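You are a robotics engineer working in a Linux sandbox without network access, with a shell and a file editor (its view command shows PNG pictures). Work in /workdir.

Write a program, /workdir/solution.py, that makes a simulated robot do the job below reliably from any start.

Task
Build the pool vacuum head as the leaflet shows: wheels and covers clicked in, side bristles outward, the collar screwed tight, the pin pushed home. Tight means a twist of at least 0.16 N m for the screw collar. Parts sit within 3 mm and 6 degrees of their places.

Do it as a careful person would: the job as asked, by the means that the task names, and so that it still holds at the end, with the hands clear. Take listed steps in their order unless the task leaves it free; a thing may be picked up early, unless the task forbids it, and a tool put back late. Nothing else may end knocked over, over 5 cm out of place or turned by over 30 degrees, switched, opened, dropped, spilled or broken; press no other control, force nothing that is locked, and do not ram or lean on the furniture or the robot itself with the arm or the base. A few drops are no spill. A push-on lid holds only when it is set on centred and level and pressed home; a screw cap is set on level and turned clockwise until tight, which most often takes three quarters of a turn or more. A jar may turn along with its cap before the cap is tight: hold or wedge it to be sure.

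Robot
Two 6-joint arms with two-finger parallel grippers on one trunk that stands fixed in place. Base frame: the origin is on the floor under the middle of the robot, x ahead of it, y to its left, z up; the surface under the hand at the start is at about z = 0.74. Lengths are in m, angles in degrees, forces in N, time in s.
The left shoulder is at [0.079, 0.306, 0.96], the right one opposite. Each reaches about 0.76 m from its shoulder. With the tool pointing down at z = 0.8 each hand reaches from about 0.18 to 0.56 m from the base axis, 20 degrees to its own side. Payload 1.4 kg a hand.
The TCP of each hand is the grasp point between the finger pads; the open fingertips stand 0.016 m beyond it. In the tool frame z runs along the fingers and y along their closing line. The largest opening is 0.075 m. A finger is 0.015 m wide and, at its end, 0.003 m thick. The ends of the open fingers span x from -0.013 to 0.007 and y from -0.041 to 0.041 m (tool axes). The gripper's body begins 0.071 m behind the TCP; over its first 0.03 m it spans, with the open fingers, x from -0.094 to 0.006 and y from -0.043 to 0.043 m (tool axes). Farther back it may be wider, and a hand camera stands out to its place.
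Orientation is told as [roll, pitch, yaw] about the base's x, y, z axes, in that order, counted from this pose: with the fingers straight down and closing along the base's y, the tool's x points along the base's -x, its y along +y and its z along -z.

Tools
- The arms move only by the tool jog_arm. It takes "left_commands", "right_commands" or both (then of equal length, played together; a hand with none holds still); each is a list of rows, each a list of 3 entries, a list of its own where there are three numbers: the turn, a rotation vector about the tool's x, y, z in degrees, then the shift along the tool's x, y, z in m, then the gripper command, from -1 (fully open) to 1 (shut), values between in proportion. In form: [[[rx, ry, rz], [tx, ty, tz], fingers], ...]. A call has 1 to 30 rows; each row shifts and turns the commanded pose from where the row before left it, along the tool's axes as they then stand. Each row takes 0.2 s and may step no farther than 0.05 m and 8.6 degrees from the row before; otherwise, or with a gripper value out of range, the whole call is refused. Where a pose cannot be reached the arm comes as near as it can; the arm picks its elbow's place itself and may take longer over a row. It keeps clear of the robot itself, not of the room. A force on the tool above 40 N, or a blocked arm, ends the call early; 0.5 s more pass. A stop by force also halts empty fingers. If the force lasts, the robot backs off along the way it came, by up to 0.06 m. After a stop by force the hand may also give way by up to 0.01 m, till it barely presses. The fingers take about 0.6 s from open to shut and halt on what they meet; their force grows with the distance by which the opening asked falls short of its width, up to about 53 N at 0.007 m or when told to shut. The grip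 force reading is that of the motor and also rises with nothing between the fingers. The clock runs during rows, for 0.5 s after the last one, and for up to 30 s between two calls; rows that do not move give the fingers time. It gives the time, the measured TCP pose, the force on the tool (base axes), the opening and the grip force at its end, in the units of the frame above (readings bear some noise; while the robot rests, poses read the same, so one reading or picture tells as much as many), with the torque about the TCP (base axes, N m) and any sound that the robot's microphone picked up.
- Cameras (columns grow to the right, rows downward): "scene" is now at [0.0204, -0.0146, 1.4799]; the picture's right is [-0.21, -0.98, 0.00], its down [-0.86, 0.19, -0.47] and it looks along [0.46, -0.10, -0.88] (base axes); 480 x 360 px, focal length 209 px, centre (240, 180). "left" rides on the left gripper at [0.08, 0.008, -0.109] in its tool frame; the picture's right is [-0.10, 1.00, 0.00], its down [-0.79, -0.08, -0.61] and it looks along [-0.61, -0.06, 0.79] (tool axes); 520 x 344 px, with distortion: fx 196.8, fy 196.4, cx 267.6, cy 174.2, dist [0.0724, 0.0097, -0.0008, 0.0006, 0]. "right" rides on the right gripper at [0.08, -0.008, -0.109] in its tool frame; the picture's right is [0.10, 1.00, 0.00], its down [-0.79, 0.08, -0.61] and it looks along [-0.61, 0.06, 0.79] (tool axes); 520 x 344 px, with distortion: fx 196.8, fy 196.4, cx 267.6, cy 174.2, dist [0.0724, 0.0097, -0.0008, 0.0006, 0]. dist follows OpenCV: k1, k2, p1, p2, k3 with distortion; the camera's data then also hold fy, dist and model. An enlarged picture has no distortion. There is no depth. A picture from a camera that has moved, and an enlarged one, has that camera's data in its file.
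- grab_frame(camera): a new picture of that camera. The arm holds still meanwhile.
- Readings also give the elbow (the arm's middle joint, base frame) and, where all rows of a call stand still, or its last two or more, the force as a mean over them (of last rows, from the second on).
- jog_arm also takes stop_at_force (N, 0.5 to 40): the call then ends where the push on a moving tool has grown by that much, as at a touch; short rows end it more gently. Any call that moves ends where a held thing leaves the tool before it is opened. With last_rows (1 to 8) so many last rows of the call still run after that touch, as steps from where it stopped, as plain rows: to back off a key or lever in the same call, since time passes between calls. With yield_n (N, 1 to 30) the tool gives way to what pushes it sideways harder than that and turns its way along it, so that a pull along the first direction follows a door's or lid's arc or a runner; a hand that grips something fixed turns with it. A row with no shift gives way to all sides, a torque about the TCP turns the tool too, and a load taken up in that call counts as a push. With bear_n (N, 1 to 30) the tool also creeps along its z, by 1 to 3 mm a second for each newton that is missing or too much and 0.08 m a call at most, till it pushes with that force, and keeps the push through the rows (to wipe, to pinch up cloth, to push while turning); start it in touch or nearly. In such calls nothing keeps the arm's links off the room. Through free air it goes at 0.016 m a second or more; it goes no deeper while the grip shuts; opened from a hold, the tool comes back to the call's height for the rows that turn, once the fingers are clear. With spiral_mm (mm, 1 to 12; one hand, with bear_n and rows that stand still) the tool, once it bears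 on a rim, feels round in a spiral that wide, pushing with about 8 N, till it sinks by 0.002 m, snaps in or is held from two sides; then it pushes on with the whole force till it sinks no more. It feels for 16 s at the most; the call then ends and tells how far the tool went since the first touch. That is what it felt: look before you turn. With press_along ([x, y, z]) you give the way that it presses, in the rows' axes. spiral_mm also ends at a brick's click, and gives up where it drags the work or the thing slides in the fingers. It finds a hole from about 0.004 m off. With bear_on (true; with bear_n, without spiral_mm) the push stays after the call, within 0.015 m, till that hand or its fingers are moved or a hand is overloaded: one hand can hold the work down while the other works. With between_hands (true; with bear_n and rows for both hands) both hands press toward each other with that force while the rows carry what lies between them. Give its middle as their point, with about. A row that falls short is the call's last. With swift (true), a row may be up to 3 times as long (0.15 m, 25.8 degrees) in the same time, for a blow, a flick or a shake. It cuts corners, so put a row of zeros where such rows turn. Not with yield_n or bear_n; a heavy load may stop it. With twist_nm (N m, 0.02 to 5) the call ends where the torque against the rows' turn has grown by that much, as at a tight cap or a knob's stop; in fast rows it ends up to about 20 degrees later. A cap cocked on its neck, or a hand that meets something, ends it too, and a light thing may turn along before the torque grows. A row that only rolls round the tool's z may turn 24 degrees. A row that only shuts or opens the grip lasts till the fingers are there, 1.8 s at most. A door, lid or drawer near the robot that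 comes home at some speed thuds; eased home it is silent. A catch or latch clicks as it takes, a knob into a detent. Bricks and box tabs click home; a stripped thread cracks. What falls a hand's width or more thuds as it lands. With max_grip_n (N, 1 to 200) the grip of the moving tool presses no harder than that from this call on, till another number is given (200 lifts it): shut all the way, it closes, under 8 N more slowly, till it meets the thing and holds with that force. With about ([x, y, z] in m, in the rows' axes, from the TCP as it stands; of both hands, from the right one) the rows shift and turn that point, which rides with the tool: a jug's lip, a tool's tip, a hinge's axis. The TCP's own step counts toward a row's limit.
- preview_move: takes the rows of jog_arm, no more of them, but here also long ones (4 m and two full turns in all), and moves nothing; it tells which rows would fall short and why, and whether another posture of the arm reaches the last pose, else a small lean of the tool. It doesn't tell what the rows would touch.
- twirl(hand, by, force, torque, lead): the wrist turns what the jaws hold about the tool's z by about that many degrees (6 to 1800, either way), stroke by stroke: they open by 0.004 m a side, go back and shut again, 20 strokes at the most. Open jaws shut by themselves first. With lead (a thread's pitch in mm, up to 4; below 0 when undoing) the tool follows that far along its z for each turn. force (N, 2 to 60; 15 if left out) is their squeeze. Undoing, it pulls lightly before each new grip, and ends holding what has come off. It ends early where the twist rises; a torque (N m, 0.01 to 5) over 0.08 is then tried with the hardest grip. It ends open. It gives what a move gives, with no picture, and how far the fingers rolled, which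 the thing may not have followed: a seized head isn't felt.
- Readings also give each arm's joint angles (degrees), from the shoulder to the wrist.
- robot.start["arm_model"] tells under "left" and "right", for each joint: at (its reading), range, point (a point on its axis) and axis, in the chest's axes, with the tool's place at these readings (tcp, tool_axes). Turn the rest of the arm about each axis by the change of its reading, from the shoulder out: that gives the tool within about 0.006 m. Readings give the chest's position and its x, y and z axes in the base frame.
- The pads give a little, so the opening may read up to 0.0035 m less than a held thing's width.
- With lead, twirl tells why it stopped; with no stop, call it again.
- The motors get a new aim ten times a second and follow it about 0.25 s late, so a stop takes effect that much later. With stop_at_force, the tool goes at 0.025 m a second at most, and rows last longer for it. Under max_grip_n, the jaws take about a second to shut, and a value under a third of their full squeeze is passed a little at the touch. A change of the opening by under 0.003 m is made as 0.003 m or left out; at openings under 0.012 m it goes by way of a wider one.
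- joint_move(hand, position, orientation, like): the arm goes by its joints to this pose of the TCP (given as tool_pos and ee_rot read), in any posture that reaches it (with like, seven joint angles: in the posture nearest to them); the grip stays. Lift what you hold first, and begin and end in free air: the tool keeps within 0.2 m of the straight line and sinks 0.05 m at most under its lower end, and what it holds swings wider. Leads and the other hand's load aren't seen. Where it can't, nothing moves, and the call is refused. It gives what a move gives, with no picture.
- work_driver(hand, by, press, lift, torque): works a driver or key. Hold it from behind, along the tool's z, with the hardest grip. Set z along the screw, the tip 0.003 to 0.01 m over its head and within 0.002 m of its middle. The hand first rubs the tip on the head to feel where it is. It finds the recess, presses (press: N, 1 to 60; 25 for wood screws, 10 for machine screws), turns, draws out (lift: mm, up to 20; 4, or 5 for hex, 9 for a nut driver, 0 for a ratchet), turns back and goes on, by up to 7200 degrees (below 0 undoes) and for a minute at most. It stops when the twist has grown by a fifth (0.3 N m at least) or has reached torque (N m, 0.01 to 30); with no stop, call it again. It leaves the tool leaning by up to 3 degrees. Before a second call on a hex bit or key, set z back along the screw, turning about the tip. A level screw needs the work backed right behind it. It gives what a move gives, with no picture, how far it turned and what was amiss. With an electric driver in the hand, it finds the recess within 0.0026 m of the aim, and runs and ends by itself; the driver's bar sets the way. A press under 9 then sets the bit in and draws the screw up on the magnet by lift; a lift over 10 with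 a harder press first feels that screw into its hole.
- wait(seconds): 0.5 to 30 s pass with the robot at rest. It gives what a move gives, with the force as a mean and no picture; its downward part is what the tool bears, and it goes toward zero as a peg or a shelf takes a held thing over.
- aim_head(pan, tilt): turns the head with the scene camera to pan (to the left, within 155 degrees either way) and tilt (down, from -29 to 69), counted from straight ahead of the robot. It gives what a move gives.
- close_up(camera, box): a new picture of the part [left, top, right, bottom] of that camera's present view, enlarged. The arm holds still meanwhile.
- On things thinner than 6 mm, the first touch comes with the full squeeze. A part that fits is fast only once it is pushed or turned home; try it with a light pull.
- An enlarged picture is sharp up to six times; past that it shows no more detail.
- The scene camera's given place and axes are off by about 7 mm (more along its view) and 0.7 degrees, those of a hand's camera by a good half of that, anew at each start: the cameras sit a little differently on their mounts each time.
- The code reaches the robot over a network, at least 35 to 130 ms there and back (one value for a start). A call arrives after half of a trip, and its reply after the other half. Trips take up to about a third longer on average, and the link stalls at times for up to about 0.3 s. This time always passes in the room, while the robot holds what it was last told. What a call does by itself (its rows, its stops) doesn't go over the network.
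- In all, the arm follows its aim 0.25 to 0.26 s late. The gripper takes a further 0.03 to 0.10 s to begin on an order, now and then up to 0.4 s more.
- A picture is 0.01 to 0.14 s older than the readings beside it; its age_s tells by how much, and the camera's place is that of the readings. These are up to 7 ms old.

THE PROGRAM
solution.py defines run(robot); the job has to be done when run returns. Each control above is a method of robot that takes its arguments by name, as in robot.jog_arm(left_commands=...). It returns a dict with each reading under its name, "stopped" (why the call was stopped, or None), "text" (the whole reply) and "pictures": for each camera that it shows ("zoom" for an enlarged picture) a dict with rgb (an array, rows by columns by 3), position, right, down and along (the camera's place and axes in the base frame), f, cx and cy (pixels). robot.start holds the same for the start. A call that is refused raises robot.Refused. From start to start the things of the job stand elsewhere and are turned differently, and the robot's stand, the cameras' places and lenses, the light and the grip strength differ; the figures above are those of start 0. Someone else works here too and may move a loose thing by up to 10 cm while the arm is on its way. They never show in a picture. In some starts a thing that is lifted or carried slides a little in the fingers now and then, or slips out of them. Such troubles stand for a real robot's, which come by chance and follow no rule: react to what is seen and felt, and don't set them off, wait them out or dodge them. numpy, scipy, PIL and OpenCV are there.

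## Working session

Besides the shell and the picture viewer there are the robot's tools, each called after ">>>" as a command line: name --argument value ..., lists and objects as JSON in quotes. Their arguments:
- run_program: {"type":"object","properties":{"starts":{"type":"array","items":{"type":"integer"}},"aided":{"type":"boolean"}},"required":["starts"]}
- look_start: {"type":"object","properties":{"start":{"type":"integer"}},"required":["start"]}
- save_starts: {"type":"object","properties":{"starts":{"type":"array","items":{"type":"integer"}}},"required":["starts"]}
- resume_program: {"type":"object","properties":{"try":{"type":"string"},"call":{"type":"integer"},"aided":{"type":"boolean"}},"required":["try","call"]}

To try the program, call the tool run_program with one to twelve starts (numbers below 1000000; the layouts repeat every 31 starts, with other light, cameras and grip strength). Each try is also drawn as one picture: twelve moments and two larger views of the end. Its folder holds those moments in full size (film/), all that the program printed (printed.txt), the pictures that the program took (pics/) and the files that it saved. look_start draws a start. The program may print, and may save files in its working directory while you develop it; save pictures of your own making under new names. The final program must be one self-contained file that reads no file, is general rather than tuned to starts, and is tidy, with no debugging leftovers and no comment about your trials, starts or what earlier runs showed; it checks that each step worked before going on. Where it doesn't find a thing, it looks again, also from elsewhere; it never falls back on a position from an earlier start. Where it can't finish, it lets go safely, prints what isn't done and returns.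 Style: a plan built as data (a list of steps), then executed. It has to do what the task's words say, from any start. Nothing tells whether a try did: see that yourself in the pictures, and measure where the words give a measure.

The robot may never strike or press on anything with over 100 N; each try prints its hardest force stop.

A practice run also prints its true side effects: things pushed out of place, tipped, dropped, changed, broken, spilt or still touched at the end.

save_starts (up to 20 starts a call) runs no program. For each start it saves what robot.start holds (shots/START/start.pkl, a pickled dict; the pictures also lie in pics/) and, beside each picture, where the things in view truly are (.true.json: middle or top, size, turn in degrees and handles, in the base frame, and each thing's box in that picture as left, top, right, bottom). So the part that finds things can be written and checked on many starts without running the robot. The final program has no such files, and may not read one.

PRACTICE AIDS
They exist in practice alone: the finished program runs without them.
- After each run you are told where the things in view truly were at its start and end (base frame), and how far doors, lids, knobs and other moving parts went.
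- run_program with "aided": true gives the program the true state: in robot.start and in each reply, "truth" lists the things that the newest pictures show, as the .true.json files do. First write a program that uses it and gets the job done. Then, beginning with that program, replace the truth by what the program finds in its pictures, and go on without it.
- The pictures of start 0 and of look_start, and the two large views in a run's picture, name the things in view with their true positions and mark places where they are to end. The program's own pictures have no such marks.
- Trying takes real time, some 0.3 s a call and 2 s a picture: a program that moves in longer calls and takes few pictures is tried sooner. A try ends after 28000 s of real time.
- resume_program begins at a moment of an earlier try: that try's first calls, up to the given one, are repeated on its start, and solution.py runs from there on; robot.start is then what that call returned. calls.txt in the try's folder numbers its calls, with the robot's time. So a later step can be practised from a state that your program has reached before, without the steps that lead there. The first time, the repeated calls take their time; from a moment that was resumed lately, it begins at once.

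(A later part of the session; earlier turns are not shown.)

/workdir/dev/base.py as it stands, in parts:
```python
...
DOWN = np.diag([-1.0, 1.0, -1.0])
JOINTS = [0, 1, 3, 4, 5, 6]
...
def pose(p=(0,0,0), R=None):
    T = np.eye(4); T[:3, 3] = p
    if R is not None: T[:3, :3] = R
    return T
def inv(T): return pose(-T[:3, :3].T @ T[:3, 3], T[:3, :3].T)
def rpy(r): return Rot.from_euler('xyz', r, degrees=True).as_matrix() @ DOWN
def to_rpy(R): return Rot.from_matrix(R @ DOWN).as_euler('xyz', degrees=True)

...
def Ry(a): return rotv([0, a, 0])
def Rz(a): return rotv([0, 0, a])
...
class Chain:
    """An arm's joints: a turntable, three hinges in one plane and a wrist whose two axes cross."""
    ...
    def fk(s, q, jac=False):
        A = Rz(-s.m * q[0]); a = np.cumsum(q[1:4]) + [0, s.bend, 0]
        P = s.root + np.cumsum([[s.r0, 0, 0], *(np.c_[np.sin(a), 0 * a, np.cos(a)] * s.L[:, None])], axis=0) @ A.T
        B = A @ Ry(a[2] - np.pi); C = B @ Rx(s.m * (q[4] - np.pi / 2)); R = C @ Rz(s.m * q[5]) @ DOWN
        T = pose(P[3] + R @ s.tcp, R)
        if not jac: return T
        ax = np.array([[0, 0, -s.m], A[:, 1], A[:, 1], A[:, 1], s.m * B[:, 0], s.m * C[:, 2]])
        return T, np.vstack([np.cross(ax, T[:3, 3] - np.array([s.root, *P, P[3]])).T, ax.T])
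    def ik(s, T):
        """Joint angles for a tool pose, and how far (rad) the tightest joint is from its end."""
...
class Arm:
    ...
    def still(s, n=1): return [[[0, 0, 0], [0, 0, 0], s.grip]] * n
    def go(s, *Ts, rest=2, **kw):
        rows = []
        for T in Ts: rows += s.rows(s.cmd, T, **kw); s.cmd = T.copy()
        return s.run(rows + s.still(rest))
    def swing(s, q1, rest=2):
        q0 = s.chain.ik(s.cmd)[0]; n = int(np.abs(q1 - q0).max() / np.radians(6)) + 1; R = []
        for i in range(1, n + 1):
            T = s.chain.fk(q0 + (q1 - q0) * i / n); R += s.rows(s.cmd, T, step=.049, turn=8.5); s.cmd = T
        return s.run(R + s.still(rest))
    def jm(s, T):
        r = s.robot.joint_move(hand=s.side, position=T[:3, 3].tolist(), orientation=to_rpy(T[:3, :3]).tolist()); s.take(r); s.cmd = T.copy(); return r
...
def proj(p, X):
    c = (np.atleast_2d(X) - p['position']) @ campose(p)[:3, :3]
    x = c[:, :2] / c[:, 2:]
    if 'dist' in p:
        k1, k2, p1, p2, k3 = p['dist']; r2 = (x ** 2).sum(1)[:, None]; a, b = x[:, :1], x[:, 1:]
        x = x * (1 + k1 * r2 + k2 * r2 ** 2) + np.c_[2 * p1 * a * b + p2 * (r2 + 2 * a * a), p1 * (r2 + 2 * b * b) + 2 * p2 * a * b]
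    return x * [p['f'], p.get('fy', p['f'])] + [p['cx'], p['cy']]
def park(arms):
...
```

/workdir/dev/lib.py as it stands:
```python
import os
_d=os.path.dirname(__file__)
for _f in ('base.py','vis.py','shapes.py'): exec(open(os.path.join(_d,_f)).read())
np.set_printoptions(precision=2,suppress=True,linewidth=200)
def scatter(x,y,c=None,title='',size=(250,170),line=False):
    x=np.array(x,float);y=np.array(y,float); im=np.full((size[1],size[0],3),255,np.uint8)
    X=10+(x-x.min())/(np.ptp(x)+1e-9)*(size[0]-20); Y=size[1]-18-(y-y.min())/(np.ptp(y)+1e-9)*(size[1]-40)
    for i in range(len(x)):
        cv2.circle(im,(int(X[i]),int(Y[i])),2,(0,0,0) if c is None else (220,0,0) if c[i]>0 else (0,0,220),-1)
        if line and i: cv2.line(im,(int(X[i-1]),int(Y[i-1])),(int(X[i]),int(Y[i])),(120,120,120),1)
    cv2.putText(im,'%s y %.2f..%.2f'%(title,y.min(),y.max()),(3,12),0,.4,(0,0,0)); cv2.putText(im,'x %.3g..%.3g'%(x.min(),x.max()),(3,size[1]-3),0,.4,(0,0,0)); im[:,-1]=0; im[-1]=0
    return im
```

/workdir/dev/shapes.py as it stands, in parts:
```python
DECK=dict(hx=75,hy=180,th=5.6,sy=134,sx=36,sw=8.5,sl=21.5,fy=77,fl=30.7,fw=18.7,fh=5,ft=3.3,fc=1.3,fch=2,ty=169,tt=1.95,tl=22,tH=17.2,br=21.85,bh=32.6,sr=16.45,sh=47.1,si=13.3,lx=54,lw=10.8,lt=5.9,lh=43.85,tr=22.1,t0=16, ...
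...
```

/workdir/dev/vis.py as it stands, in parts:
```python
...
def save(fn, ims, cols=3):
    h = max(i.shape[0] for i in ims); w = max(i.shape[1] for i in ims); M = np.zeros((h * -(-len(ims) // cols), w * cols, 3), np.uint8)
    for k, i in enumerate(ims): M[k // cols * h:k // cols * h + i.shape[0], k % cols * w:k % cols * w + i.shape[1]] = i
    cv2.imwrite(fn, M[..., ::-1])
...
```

```bash
cd /workdir/dev
cat > g8.py <<'EOF'
from lib import *
ims=[]
for st in(13,2,3):
  D=pickle.load(open(f'../runs/006_start{st}/log.pkl','rb'))
  for side in('right','left'):
    ch=Chain(D['start']['arm_model'][side],np.array(D['start']['chest position'])); A=[];B=[];Q=[];JZ=[]
    for e in D['log']:
        if e['side']!=side: continue
        r=e['r']; q=np.radians(r[side+'_joint angles'])[JOINTS]; T,J=ch.fk(q,True); dq=ch.ik(e['cmd'])[0]-q
        if np.abs(dq).max()>.1: continue
        A.append(dq); B.append(J.T@np.r_[r.get(side+'_mean force',r[side+'_wrist_force']),r[side+'_moment']]); Q.append(q); JZ.append(J[2])
    A=np.array(A);B=np.array(B);Q=np.array(Q); JZ=np.array(JZ)
    print(st,side,'K',np.array([np.polyfit(A[:,j],B[:,j],1) for j in range(6)]).T.ravel(),'lo/hi',np.degrees(np.percentile(A,[15,85],axis=0)).ravel())
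    if st!=2:
        for j in range(6): ims.append(scatter(-JZ[:,j] if 0<j<5 else Q[:,j],np.degrees(A[:,j]),title='J%d'%(j+1)))
save('../tmp/a.png',ims,6)
EOF
python3 g8.py
```

```text
13 right K [ -40.55   12.5  -100.23   33.09    0.23  -13.41   -0.05    0.07    0.06    0.46    0.02   -0.05] lo/hi [-0.53 -0.52 -1.23 -0.92 -0.98 -0.92  0.26  1.5   0.84  1.12  0.97  0.84]
13 left K [-41.69   3.97 -95.3   30.37  -2.09  -8.6   -0.05   0.02   0.34   0.64   0.04  -0.02] lo/hi [-0.39 -0.29 -1.25 -1.33 -0.85 -0.97  0.35  1.57  1.    0.91  1.    0.86]
2 right K [-54.63  -2.06 -74.06  43.78  -0.3  -12.13   0.13   0.29   0.71   0.66  -0.03   0.07] lo/hi [-0.25 -0.31 -1.35 -0.73 -0.87 -0.47  0.51  1.21  0.75  1.02  0.85  0.96]
2 left K [-41.96   0.17 -77.11  36.91  -2.7   -7.43   0.01   0.15   0.37   0.56   0.    -0.02] lo/hi [-0.43 -0.59 -1.05 -1.1  -0.9  -0.78  0.27  1.27  0.86  1.36  0.73  0.84]
3 right K [-32.66  -9.16 -45.41  30.73  -3.66  -6.86  -0.05   0.34   0.01   0.58  -0.03   0.04] lo/hi [-0.4   0.25 -1.99 -0.83 -0.84 -1.03  0.08  1.95  0.26  1.4   0.82  0.95]
3 left K [-37.73   1.98 -70.41  34.09  -1.93  -7.65  -0.05  -0.23   0.06   0.25  -0.02   0.04] lo/hi [-0.44 -0.75 -0.74 -1.22 -0.92 -0.94  0.35  1.22  1.    0.85  0.87  0.95]
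```

View /workdir/tmp/a.png

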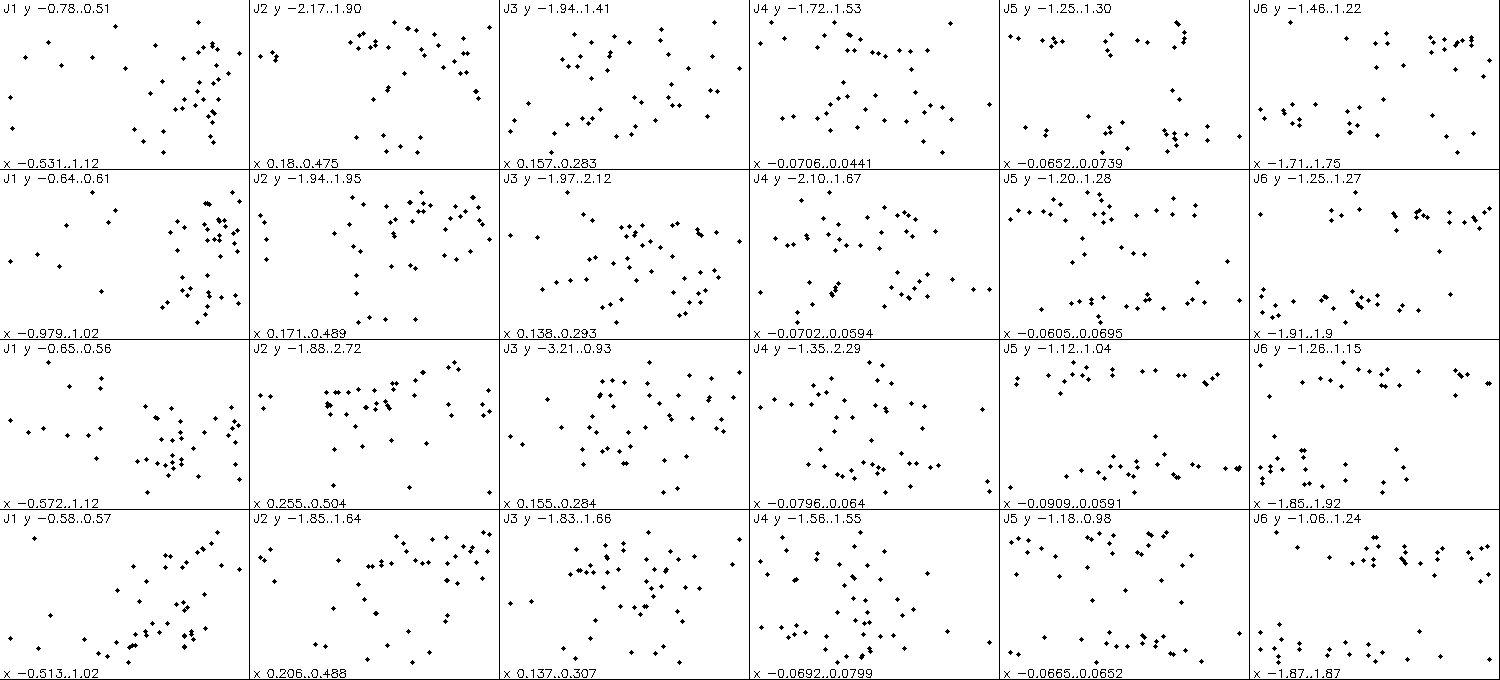

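```bash
cd /workdir; cat > dev/x4.py <<'EOF'
def run(robot):
    L, R = Arm(robot,'left'), Arm(robot,'right'); log=[]; park([L,R]); pics=[]
    truth=robot.start['truth']
    deck=np.array([t for t in truth if 'deck' in t['name']][0]['centre'])
    def rec(a,tag): log.append(dict(tag=tag,side=a.side,cmd=a.cmd.copy(),r={k:v for k,v in a.r.items() if k.startswith(a.side) or k=='time'}))
    def cu(cam,b,tag,a): pics.append(dict(tag=tag,side=a.side,r={k:v for k,v in a.r.items() if k.startswith(a.side)},z=robot.close_up(camera=cam,box=[int(v) for v in b])['pictures']['zoom']))
    a=R; T0=pose([deck[0]-.13,deck[1]-.02,0.86],Rz(.5)@DOWN); 
    a.swing(a.chain.ik(pose([.3,-.3,.95],DOWN))[0]); a.go(T0); a.jm(T0); q0=a.chain.ik(T0)[0]
    T0=pose([deck[0],deck[1],0.87],Rz(.5)@DOWN); a.go(T0); a.jm(T0); q0=a.chain.ik(T0)[0]
    for j in range(6):
        amp=[1.5,3,3,3,3,3][j]
        for x in np.r_[np.linspace(0,1,5)[1:],np.linspace(1,-1,13)[1:],np.linspace(-1,1,13)[1:],0]:
            q=q0.copy(); q[j]+=np.radians(x*amp); a.go(a.chain.fk(q),rest=2); rec(a,('sweep',j))
    a.swing(a.chain.ik(pose([.3,-.3,.95],DOWN))[0])
    for b in(R,L):
        for g in(-1,-.5,0,.4,.7,1):
            b.grip=g; b.run(b.still(4)); cu(b.side,(175,115,365,241),'finger',b)
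        b.grip=-1; b.run(b.still(4))
    T0=pose([deck[0]-.135,deck[1]-.1,0.80],Rz(.3)@DOWN); a.grip=1; a.go(pose(T0[:3,3]+[0,0,.1],T0[:3,:3]),T0); 
    for z in np.r_[np.arange(.77,.69,-.005),np.arange(.69,.78,.01)]:
        T0[2,3]=z; r=a.go(T0,rest=3); rec(a,('press',0))
        if r['stopped']: break
    a.go(pose(T0[:3,3]+[0,0,.15],T0[:3,:3])); a.grip=-1
    robot.aim_head(pan=0,tilt=50); sc=robot.grab_frame(camera='scene')['pictures']['scene']
    for roll in(0,1,2):
        p=np.array([.3,-.05,1.12]); v=p-sc['position']; v/=np.linalg.norm(v); z=np.array([0.35,1,0.]); z-=v*(v@z); z/=np.linalg.norm(z)
        for sg in(1,-1):
            Rm=np.array([np.cross(sg*v,z),sg*v,z]).T@Rz([0,np.pi/2,.5][roll]); q,m=a.chain.ik(pose(p,Rm))
            if m>.05:
                a.swing(q); u=proj(sc,p-z*.03)[0]; cu('scene',(u[0]-48,u[1]-36,u[0]+48,u[1]+36),'side',a); break
    a.swing(a.chain.ik(pose([.25,-.3,.95],DOWN))[0])
    fork=np.array([t['centre'] for t in truth if 'fork' in t['name'] and 'pin' not in t['name']][0])
    def view(a,X,yaw,pitch,dist,h,tag):
        Rm=Rz(yaw)@Ry(pitch)@DOWN; T=pose(X-Rm@(np.array([.08,0,-.109])+np.array([-.35,0,.94])*dist),Rm); q,m=a.chain.ik(T)
        if m<.05 or T[2,3]<.84: print('skip',tag,yaw); return
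        a.swing(q); C=inv(a.T@pose([.08,0,-.109],np.array([[-.1*a.chain.m,1,0],[-.79,-.08*a.chain.m,-.61],[-.61,-.06*a.chain.m,.79]]).T))@np.r_[X,1]
        u=C[:2]/C[2]*197+[267.6,174.2]; w=h/C[2]*197; u=np.clip(u,[w,w*0.66],[520-w,344-w*.66]); cu(a.side,[u[0]-w,u[1]-w*.66,u[0]+w,u[1]+w*.66],tag,a)
    for yaw in(-.9,0,.9): view(R,fork,yaw,-.7,.23,.13,'fork')
    for yaw in(-.5,.2,.9): view(R,np.array([deck[0]+.15,deck[1]-.08,.755]),yaw,-.35,.26,.10,'collar')
    park([R])
    for t in truth:
        if 'wheel' in t['name'] and t['centre'][2]<.759:
            L.swing(L.chain.ik(pose([.3,.3,.95],DOWN))[0])
            for yaw in(-1.8,-.9,0,.9): view(L,np.array(t['centre']),yaw,-.1,.21,.06,'wheel')
    pickle.dump(dict(log=log,pics=pics,start={k:v for k,v in robot.start.items() if k!='pictures'}),open('log.pkl','wb'))
EOF
cat dev/base.py dev/x4.py > solution.py
```

```text
(no output)
```

>>> run_program --starts '[2,12]' --aided true

```text
start 2: the program ran to its end; ended at 352 s after 288 calls; force stops 0; side effects: none; picture: runs/007_start2/film.png
truly, at the start (base frame, m): vacuum head deck middle [0.346, -0.071, 0.771], turned -90.0 degrees; ballast weight middle [0.584, 0.265, 0.748], turned 121.0 degrees; ballast weight middle [0.32, 0.473, 0.748], turned -127.0 degrees; ballast weight middle [0.539, 0.38, 0.748], turned 68.0 degrees; ballast weight middle [0.268, 0.358, 0.748], turned 47.0 degrees; side brush middle [0.243, -0.505, 0.752], turned 28.0 degrees; side brush middle [0.429, -0.388, 0.752], turned -74.0 degrees; slip ring middle [0.52, 0.076, 0.756], turned -86.0 degrees; hose swivel middle [0.462, -0.308, 0.769], turned 166.0 degrees; pole fork middle [0.49, -0.239, 0.802], turned -92.0 degrees; fork pin middle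 [0.268, -0.318, 0.748], turned -120.0 degrees; vacuum wheel middle [0.435, 0.118, 0.757], turned 174.0 degrees; weight cover middle [0.592, -0.356, 0.748], turned -43.0 degrees; vacuum wheel middle [0.524, 0.194, 0.76], turned -147.0 degrees; weight cover middle [0.338, -0.418, 0.748], turned 49.0 degrees; vacuum wheel middle [0.396, 0.386, 0.76], turned -111.0 degrees
truly, at the end (base frame, m): vacuum head deck middle [0.346, -0.071, 0.771], turned -90.0 degrees; ballast weight middle [0.584, 0.265, 0.748], turned 121.0 degrees; ballast weight middle [0.32, 0.473, 0.748], turned -127.0 degrees; ballast weight middle [0.539, 0.38, 0.748], turned 68.0 degrees; ballast weight middle [0.268, 0.358, 0.748], turned 47.0 degrees; side brush middle [0.243, -0.505, 0.752], turned 28.0 degrees; side brush middle [0.429, -0.388, 0.752], turned -74.0 degrees; slip ring middle [0.52, 0.076, 0.756], turned -86.0 degrees; hose swivel middle [0.453, -0.312, 0.769], turned 167.0 degrees; pole fork middle [0.494, -0.332, 0.754], turned 8.0 degrees; fork pin middle [0.268, -0.318, 0.748], turned -120.0 degrees; vacuum wheel middle [0.435, 0.118, 0.757], turned 174.0 degrees; weight cover middle [0.592, -0.356, 0.748], turned -43.0 degrees; weight cover middle [0.338, -0.418, 0.748], turned 49.0 degrees; vacuum wheel middle [0.396, 0.386, 0.76], turned -111.0 degrees; weight cover middle [0.381, -0.491, 0.748], turned -38.0 degrees
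STOP ["row 1 (row 1: the arm would meet the robot's body; short by 0.003 m and 0.0 degrees)"]
STOP ["row 1 (row 1: the arm would meet the robot's body; short by 0.011 m and 1.0 degrees)"]
STOP ["row 1 (row 1: the arm would meet the robot's body; short by 0.018 m and 1.0 degrees)"]
STOP ["row 1 (row 1: the arm would meet the robot's body; short by 0.021 m and 1.0 degrees)"]
STOP ["row 1 (row 1: the arm would meet the robot's body; short by 0.028 m and 1.0 degrees)"]
STOP ["row 1 (row 1: the arm would meet the robot's body; short by 0.014 m and 1.0 degrees)"]
STOP ["row 1 (row 1: the arm would meet the robot's body; short by 0.017 m and 1.0 degrees)"]
STOP ["row 1 (row 1: the arm would meet the robot's body; short by 0.019 m and 1.0 degrees)"]
STOP ["row 1 (row 1: the arm would meet the robot's body; short by 0.022 m and 1.0 degrees)"]
STOP ["row 1 (row 1: the arm would meet the robot's body; short by 0.024 m and 1.0 degrees)"]
STOP ["row 1 (row 1: the arm would meet the robot's body; short by 0.027 m and 1.0 degrees)"]
STOP ["row 1 (row 1: the arm would meet the robot's body; short by 0.019 m and 0.0 degrees)"]
STOP ["row 1 (row 1: the arm would meet the robot's body; short by 0.023 m and 0.0 degrees)"]
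STOP ["row 1 (row 1: the arm would meet the robot's body; short by 0.02 m and 0.0 degrees)"]
STOP ["row 1 (row 1: the arm would meet the robot's body; short by 0.026 m and 1.0 degrees)"]
STOP ["row 1 (row 1: the arm would meet the robot's body; short by 0.021 m and 1.0 degrees)"]
STOP ["row 1 (row 1: the arm would meet the robot's body; short by 0.017 m and 1.0 degrees)"]
STOP ["row 1 (row 1: the arm would meet the robot's body; short by 0.027 m and 1.0 degrees)"]
STOP ["row 1 (row 1: the arm would meet the robot's body; short by 0.017 m and 1.0 degrees)"]
STOP ["row 1 (row 1: the arm would meet the robot's body; short by 0.006 m and 1.0 degrees)"]

start 12: the program ran to its end; ended at 361 s after 288 calls; force stops 0; side effects: none; picture: runs/007_start12/film.png
truly, at the start (base frame, m): vacuum head deck middle [0.381, -0.106, 0.771], turned -90.0 degrees; ballast weight middle [0.249, 0.294, 0.748], turned -131.0 degrees; ballast weight middle [0.453, 0.349, 0.748], turned -105.0 degrees; ballast weight middle [0.608, 0.13, 0.748], turned -118.0 degrees; ballast weight middle [0.493, 0.444, 0.748], turned 121.0 degrees; side brush middle [0.575, -0.491, 0.752], turned 176.0 degrees; side brush middle [0.455, -0.481, 0.752], turned -5.0 degrees; slip ring middle [0.556, 0.045, 0.756], turned -101.0 degrees; hose swivel middle [0.525, -0.07, 0.769], turned -95.0 degrees; pole fork middle [0.5, -0.294, 0.802], turned -105.0 degrees; fork pin middle [0.268, -0.376, 0.748], turned 165.0 degrees; vacuum wheel middle [0.262, 0.19, 0.76], turned 138.0 degrees; weight cover middle [0.43, -0.41, 0.748], turned 40.0 degrees; vacuum wheel middle [0.611, 0.246, 0.76], turned -143.0 degrees; weight cover middle [0.261, -0.502, 0.748], turned 105.0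 degrees; vacuum wheel middle [0.412, 0.223, 0.757], turned -81.0 degrees
truly, at the end (base frame, m): vacuum head deck middle [0.381, -0.106, 0.771], turned -90.0 degrees; ballast weight middle [0.249, 0.294, 0.748], turned -131.0 degrees; ballast weight middle [0.453, 0.349, 0.748], turned -105.0 degrees; ballast weight middle [0.608, 0.13, 0.748], turned -118.0 degrees; ballast weight middle [0.493, 0.444, 0.748], turned 121.0 degrees; side brush middle [0.575, -0.491, 0.752], turned 176.0 degrees; side brush middle [0.455, -0.481, 0.752], turned -5.0 degrees; slip ring middle [0.556, 0.045, 0.756], turned -101.0 degrees; hose swivel middle [0.525, -0.07, 0.769], turned -95.0 degrees; pole fork middle [0.5, -0.294, 0.802], turned -105.0 degrees; fork pin middle [0.268, -0.376, 0.748], turned 165.0 degrees; vacuum wheel middle [0.262, 0.19, 0.76], turned 138.0 degrees; weight cover middle [0.43, -0.41, 0.748], turned 40.0 degrees; vacuum wheel middle [0.611, 0.246, 0.76], turned -143.0 degrees; weight cover middle [0.261, -0.502, 0.748], turned 105.0 degrees; vacuum wheel middle [0.412, 0.223, 0.757], turned -81.0 degrees
STOP ["row 1 (row 1: the arm would meet the robot's body; short by 0.003 m and 0.0 degrees)"]
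STOP ["row 1 (row 1: the arm would meet the robot's body; short by 0.009 m and 0.0 degrees)"]
STOP ["row 1 (row 1: the arm would meet the robot's body; short by 0.015 m and 1.0 degrees)"]
STOP ["row 1 (row 1: the arm would meet the robot's body; short by 0.02 m and 1.0 degrees)"]
STOP ["row 1 (row 1: the arm would meet the robot's body; short by 0.025 m and 1.0 degrees)"]
STOP ["row 1 (row 1: the arm would meet the robot's body; short by 0.011 m and 0.0 degrees)"]
STOP ["row 1 (row 1: the arm would meet the robot's body; short by 0.015 m and 0.0 degrees)"]
STOP ["row 1 (row 1: the arm would meet the robot's body; short by 0.017 m and 0.0 degrees)"]
STOP ["row 1 (row 1: the arm would meet the robot's body; short by 0.02 m and 0.0 degrees)"]
STOP ["row 1 (row 1: the arm would meet the robot's body; short by 0.022 m and 0.0 degrees)"]
STOP ["row 1 (row 1: the arm would meet the robot's body; short by 0.025 m and 0.0 degrees)"]
STOP ["row 1 (row 1: the arm would meet the robot's body; short by 0.017 m and 0.0 degrees)"]
STOP ["row 1 (row 1: the arm would meet the robot's body; short by 0.018 m and 0.0 degrees)"]
STOP ["row 1 (row 1: the arm would meet the robot's body; short by 0.017 m and 0.0 degrees)"]
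STOP ["row 1 (row 1: the arm would meet the robot's body; short by 0.024 m and 0.0 degrees)"]
STOP ["row 1 (row 1: the arm would meet the robot's body; short by 0.019 m and 0.0 degrees)"]
STOP ["row 1 (row 1: the arm would meet the robot's body; short by 0.014 m and 0.0 degrees)"]
STOP ["row 1 (row 1: the arm would meet the robot's body; short by 0.025 m and 1.0 degrees)"]
STOP ["row 1 (row 1: the arm would meet the robot's body; short by 0.015 m and 1.0 degrees)"]
STOP ["row 1 (row 1: the arm would meet the robot's body; short by 0.004 m and 0.0 degrees)"]
```

```bash
cd /workdir/dev; cat > g9.py <<'EOF'
from lib import *
ims=[]; P=[]
for st in(2,12):
    D=pickle.load(open(f'../runs/007_start{st}/log.pkl','rb')); side='right'; P+=D['pics']
    ch=Chain(D['start']['arm_model'][side],np.array(D['start']['chest position']))
    def row(e):
        r=e['r']; T=pose(r[side+'_tool_pos'],rpy(r[side+'_ee_rot'])); q=np.radians(r[side+'_joint angles'])[JOINTS]; J=ch.fk(q,True)[1]; F=np.r_[r[side+'_mean force'],r[side+'_moment']]
        return ch.ik(e['cmd'])[0],q,J.T@F,F,T
    im2=[]
    for j in range(6):
        R=[row(e) for e in D['log'] if e['tag']==('sweep',j)]; qc,q,tau=[np.array([x[i] for x in R]) for i in range(3)]
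        ims.append(scatter(np.degrees(qc[:,j]),np.degrees(qc-q)[:,j],title='J%d c-q'%(j+1),line=True)); im2.append(scatter(np.degrees(qc-q)[:,j],tau[:,j],title='tau',line=True))
    ims+=im2
    if st==2:
      for e in D['log']:
        if e['tag'][0]=='press': qc,q,tau,F,T=row(e); print('%.3f'%e['cmd'][2,3],T[:3,3]*1e3,to_rpy(T[:3,:3]),'dq',np.degrees(qc-q),'tau',tau,'F',F[:3])
save('../tmp/a.png',ims,6)
pickle.dump(P,open('../tmp/p7.pkl','wb')); print([p['tag'] for p in P if p['tag']!='finger'])
EOF
python3 g9.py
```

```text
0.770 [ 215.7 -168.   776.1] [ 0.4 -0.7 17.6] dq [ 0.17  1.01  1.   -1.21  0.2   0.58] tau [-0.15 -0.63 -0.44  0.22  0.12 -0.13] F [ 0.92 -0.78  3.88]
0.765 [ 215.2 -168.2  771.2] [ 0.4 -0.6 17.6] dq [ 0.17  1.04  0.86 -1.2   0.2   0.48] tau [-0.17 -0.84 -0.81  0.    0.1  -0.08] F [ 1.43 -0.21  4.05]
0.760 [ 215.6 -168.1  765.4] [ 0.4 -0.7 17.6] dq [ 0.17  1.    0.9  -1.09  0.2   0.48] tau [-0.09 -0.69 -0.44  0.2   0.1  -0.1 ] F [ 0.64 -0.49  4.06]
0.755 [ 215.7 -168.2  761. ] [ 0.4 -0.7 17.5] dq [ 0.17  1.17  0.81 -1.18  0.2   0.48] tau [ 0.01 -0.79 -0.55  0.16 -0.04 -0.06] F [0.5  0.09 4.34]Traceback (most recent call last):
  File "/workdir/dev/g9.py", line 16, in <module>
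    if e['tag'][0]=='press': qc,q,tau,F,T=row(e); print('%.3f'%e['cmd'][2,3],T[:3,3]*1e3,to_rpy(T[:3,:3]),'dq',np.degrees(qc-q),'tau',tau,'F',F[:3])
                                          ~~~^^^
  File "/workdir/dev/g9.py", line 7, in row
    r=e['r']; T=pose(r[side+'_tool_pos'],rpy(r[side+'_ee_rot'])); q=np.radians(r[side+'_joint angles'])[JOINTS]; J=ch.fk(q,True)[1]; F=np.r_[r[side+'_mean force'],r[side+'_moment']]
                                                                                                                                             ~^^^^^^^^^^^^^^^^^^^^
KeyError: 'right_mean force'
```

View /workdir/tmp/a.png

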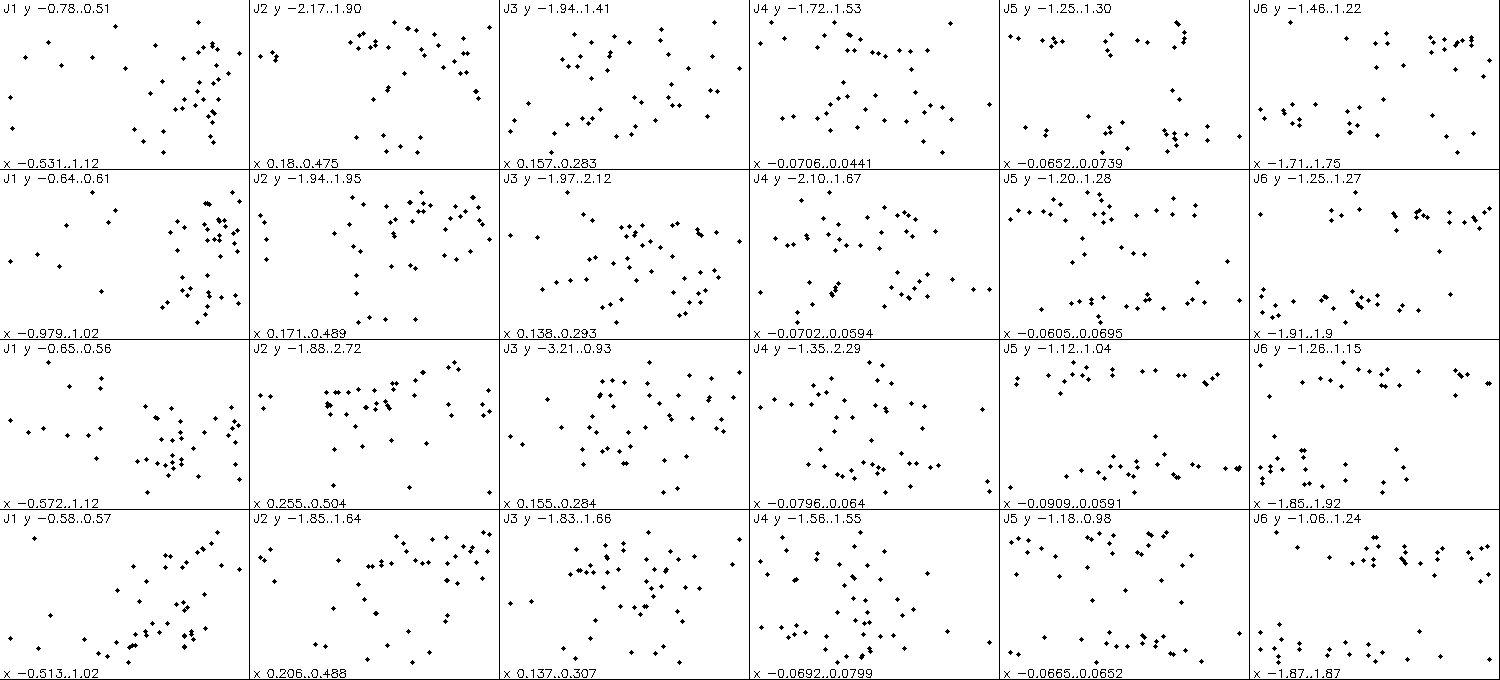

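```bash
cd /workdir && ls && ls dev runs tools && cat dev/base.py
```

```text
dev
pics
runs
shots
solution.py
start0
tmp
tools
dev:
base.py
g1.py
g2.py
g3.py
g4.py
g5.py
g6.py
g7.py
g8.py
g9.py
geofit.py
lib.py
shapes.py
vis.py
x1.py
x2.py
x3.py
x4.py

runs:
002_start0
003_start0
004_start13
005_start1
005_start5
005_start6
005_start8
006_start13
006_start2
006_start3
007_start12
007_start2

tools:
mont.py
import pickle, time
import numpy as np
from scipy.spatial.transform import Rotation as Rot

DOWN = np.diag([-1.0, 1.0, -1.0])
JOINTS = [0, 1, 3, 4, 5, 6]

def rotv(v):
    v = np.asarray(v, float); a = np.linalg.norm(v)
    K = np.array([[0, -v[2], v[1]], [v[2], 0, -v[0]], [-v[1], v[0], 0]])
    if a < 1e-9: return np.eye(3) + K
    return np.eye(3) + np.sin(a) / a * K + (1 - np.cos(a)) / a ** 2 * K @ K
def logr(R): return Rot.from_matrix(R).as_rotvec()
def pose(p=(0,0,0), R=None):
    T = np.eye(4); T[:3, 3] = p
    if R is not None: T[:3, :3] = R
    return T
def inv(T): return pose(-T[:3, :3].T @ T[:3, 3], T[:3, :3].T)
def rpy(r): return Rot.from_euler('xyz', r, degrees=True).as_matrix() @ DOWN
def to_rpy(R): return Rot.from_matrix(R @ DOWN).as_euler('xyz', degrees=True)

def Rx(a): return rotv([a, 0, 0])
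def Ry(a): return rotv([0, a, 0])
def Rz(a): return rotv([0, 0, a])
def wrap(a): return (a + np.pi) % (2 * np.pi) - np.pi

class Chain:
    """An arm's joints: a turntable, three hinges in one plane and a wrist whose two axes cross."""
    def __init__(s, m, chest):
        q = np.radians(m['at'])[JOINTS]; s.lim = np.radians(m['range'])[JOINTS]
        pt = np.array(m['point'])[JOINTS] + chest; ax = np.array(m['axis'])[JOINTS]
        s.m = -np.sign(ax[0, 2]); s.root = np.array([pt[0, 0], pt[0, 1], pt[1, 2]])
        W = pt[4] + ax[4] * (ax[4] @ (pt[5] - pt[4]))
        out = Rz(-s.m * q[0])[:, 0]; k = np.diff([[out @ (p - s.root), p[2] - s.root[2]] for p in (s.root, *pt[1:4], W)], axis=0)
        s.r0 = k[0, 0]; s.L = np.hypot(*k[1:].T); s.bend = np.arctan2(*k[2]) - q[1] - q[2]
        s.tcp = np.array(m['tool_axes']) @ (np.array(m['tcp']) + chest - W)
    def fk(s, q, jac=False):
        A = Rz(-s.m * q[0]); a = np.cumsum(q[1:4]) + [0, s.bend, 0]
        P = s.root + np.cumsum([[s.r0, 0, 0], *(np.c_[np.sin(a), 0 * a, np.cos(a)] * s.L[:, None])], axis=0) @ A.T
        B = A @ Ry(a[2] - np.pi); C = B @ Rx(s.m * (q[4] - np.pi / 2)); R = C @ Rz(s.m * q[5]) @ DOWN
        T = pose(P[3] + R @ s.tcp, R)
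        if not jac: return T
        ax = np.array([[0, 0, -s.m], A[:, 1], A[:, 1], A[:, 1], s.m * B[:, 0], s.m * C[:, 2]])
        return T, np.vstack([np.cross(ax, T[:3, 3] - np.array([s.root, *P, P[3]])).T, ax.T])
    def ik(s, T):
        """Joint angles for a tool pose, and how far (rad) the tightest joint is from its end."""
        W = T[:3, 3] - T[:3, :3] @ s.tcp - s.root; psi = np.arctan2(W[1], W[0])
        M = Rz(-psi) @ T[:3, :3] @ DOWN
        pitch = np.arctan2(M[0, 2], M[2, 2]) + np.pi; side = -np.arcsin(np.clip(M[1, 2], -1, 1)); roll = np.arctan2(M[1, 0], M[1, 1])
        r = np.hypot(W[0], W[1]) - s.r0 - s.L[2] * np.sin(pitch); z = W[2] - s.L[2] * np.cos(pitch)
        c = (r * r + z * z - s.L[0] ** 2 - s.L[1] ** 2) / (2 * s.L[0] * s.L[1]); e = np.arccos(np.clip(c, -1, 1))
        q2 = np.arctan2(r, z) - np.arctan2(s.L[1] * np.sin(e), s.L[0] + s.L[1] * np.cos(e)); q3 = e - s.bend
        q = np.array([-s.m * psi, q2, q3, wrap(pitch - q2 - q3), np.pi / 2 + s.m * side, s.m * roll])
        return q, min((q - s.lim[:, 0]).min(), (s.lim[:, 1] - q).min(), e - 0.2 if c < 1 else -0.2 - (c - 1))

class Arm:
    def __init__(s, robot, side):
        s.robot = robot; s.side = side; st = robot.start
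        s.chain = Chain(st['arm_model'][side], np.array(st['chest position']))
        s.take(st); s.cmd = s.T.copy(); s.grip = -1.0
    def take(s, r):
        s.r = r; k = s.side + '_'
        s.T = pose(r[k + 'tool_pos'], rpy(r[k + 'ee_rot'])); s.q = np.radians(np.array(r[k + 'joint angles'])[JOINTS])
        s.width = r[k + 'gripper_width']; s.F = np.array(r[k + 'wrist_force']); s.M = np.array(r[k + 'moment'])
    def rows(s, A, B, step=0.03, turn=7.0, nmin=1):
        v = logr(A[:3, :3].T @ B[:3, :3]); d = B[:3, 3] - A[:3, 3]
        n = int(max(nmin, np.ceil(np.linalg.norm(d) / step), np.ceil(np.degrees(np.linalg.norm(v)) / turn)))
        return [[np.degrees(v / n).tolist(), ((A[:3, :3] @ rotv(v * i / n)).T @ d / n).tolist(), s.grip] for i in range(n)]
    def run(s, rows, **kw):
        for i in range(0, len(rows), 30):
            r = s.robot.jog_arm(**{s.side + '_commands': rows[i:i + 30]}, **kw); s.take(r)
            bad = r['stopped'] or [v for k, v in r.items() if 'out of reach' in k]
            if bad: print('STOP', bad); s.jm(s.T); break
        return r
    def still(s, n=1): return [[[0, 0, 0], [0, 0, 0], s.grip]] * n
    def go(s, *Ts, rest=2, **kw):
        rows = []
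        for T in Ts: rows += s.rows(s.cmd, T, **kw); s.cmd = T.copy()
        return s.run(rows + s.still(rest))
    def swing(s, q1, rest=2):
        q0 = s.chain.ik(s.cmd)[0]; n = int(np.abs(q1 - q0).max() / np.radians(6)) + 1; R = []
        for i in range(1, n + 1):
            T = s.chain.fk(q0 + (q1 - q0) * i / n); R += s.rows(s.cmd, T, step=.049, turn=8.5); s.cmd = T
        return s.run(R + s.still(rest))
    def jm(s, T):
        r = s.robot.joint_move(hand=s.side, position=T[:3, 3].tolist(), orientation=to_rpy(T[:3, :3]).tolist()); s.take(r); s.cmd = T.copy(); return r
def campose(p): return pose(p['position'], Rot.from_matrix(np.array([p['right'], p['down'], p['along']]).T).as_matrix())
def proj(p, X):
    c = (np.atleast_2d(X) - p['position']) @ campose(p)[:3, :3]
    x = c[:, :2] / c[:, 2:]
    if 'dist' in p:
        k1, k2, p1, p2, k3 = p['dist']; r2 = (x ** 2).sum(1)[:, None]; a, b = x[:, :1], x[:, 1:]
        x = x * (1 + k1 * r2 + k2 * r2 ** 2) + np.c_[2 * p1 * a * b + p2 * (r2 + 2 * a * a), p1 * (r2 + 2 * b * b) + 2 * p2 * a * b]
    return x * [p['f'], p.get('fy', p['f'])] + [p['cx'], p['cy']]
def park(arms):
    rows={}
    for a in arms:
        q1=np.radians([-125,-20,130,65,90,-20]); 
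        n=int(np.abs(q1-a.q).max()/np.radians(6.5))+1; R=[]; 
        for i in range(1,n+1):
            T=a.chain.fk(a.q+(q1-a.q)*i/n); R+=a.rows(a.cmd,T,step=.049,turn=8.5); a.cmd=T
        rows[a.side]=R
    n=max(len(v) for v in rows.values())
    for a in arms: rows[a.side]+=a.still(n+1-len(rows[a.side]))
    for i in range(0,n+1,30):
        r=arms[0].robot.jog_arm(**{k+'_commands':v[i:i+30] for k,v in rows.items()})
        for a in arms: a.take(r)
        for k in r:
            if 'reach' in k: print(k,r[k])
```

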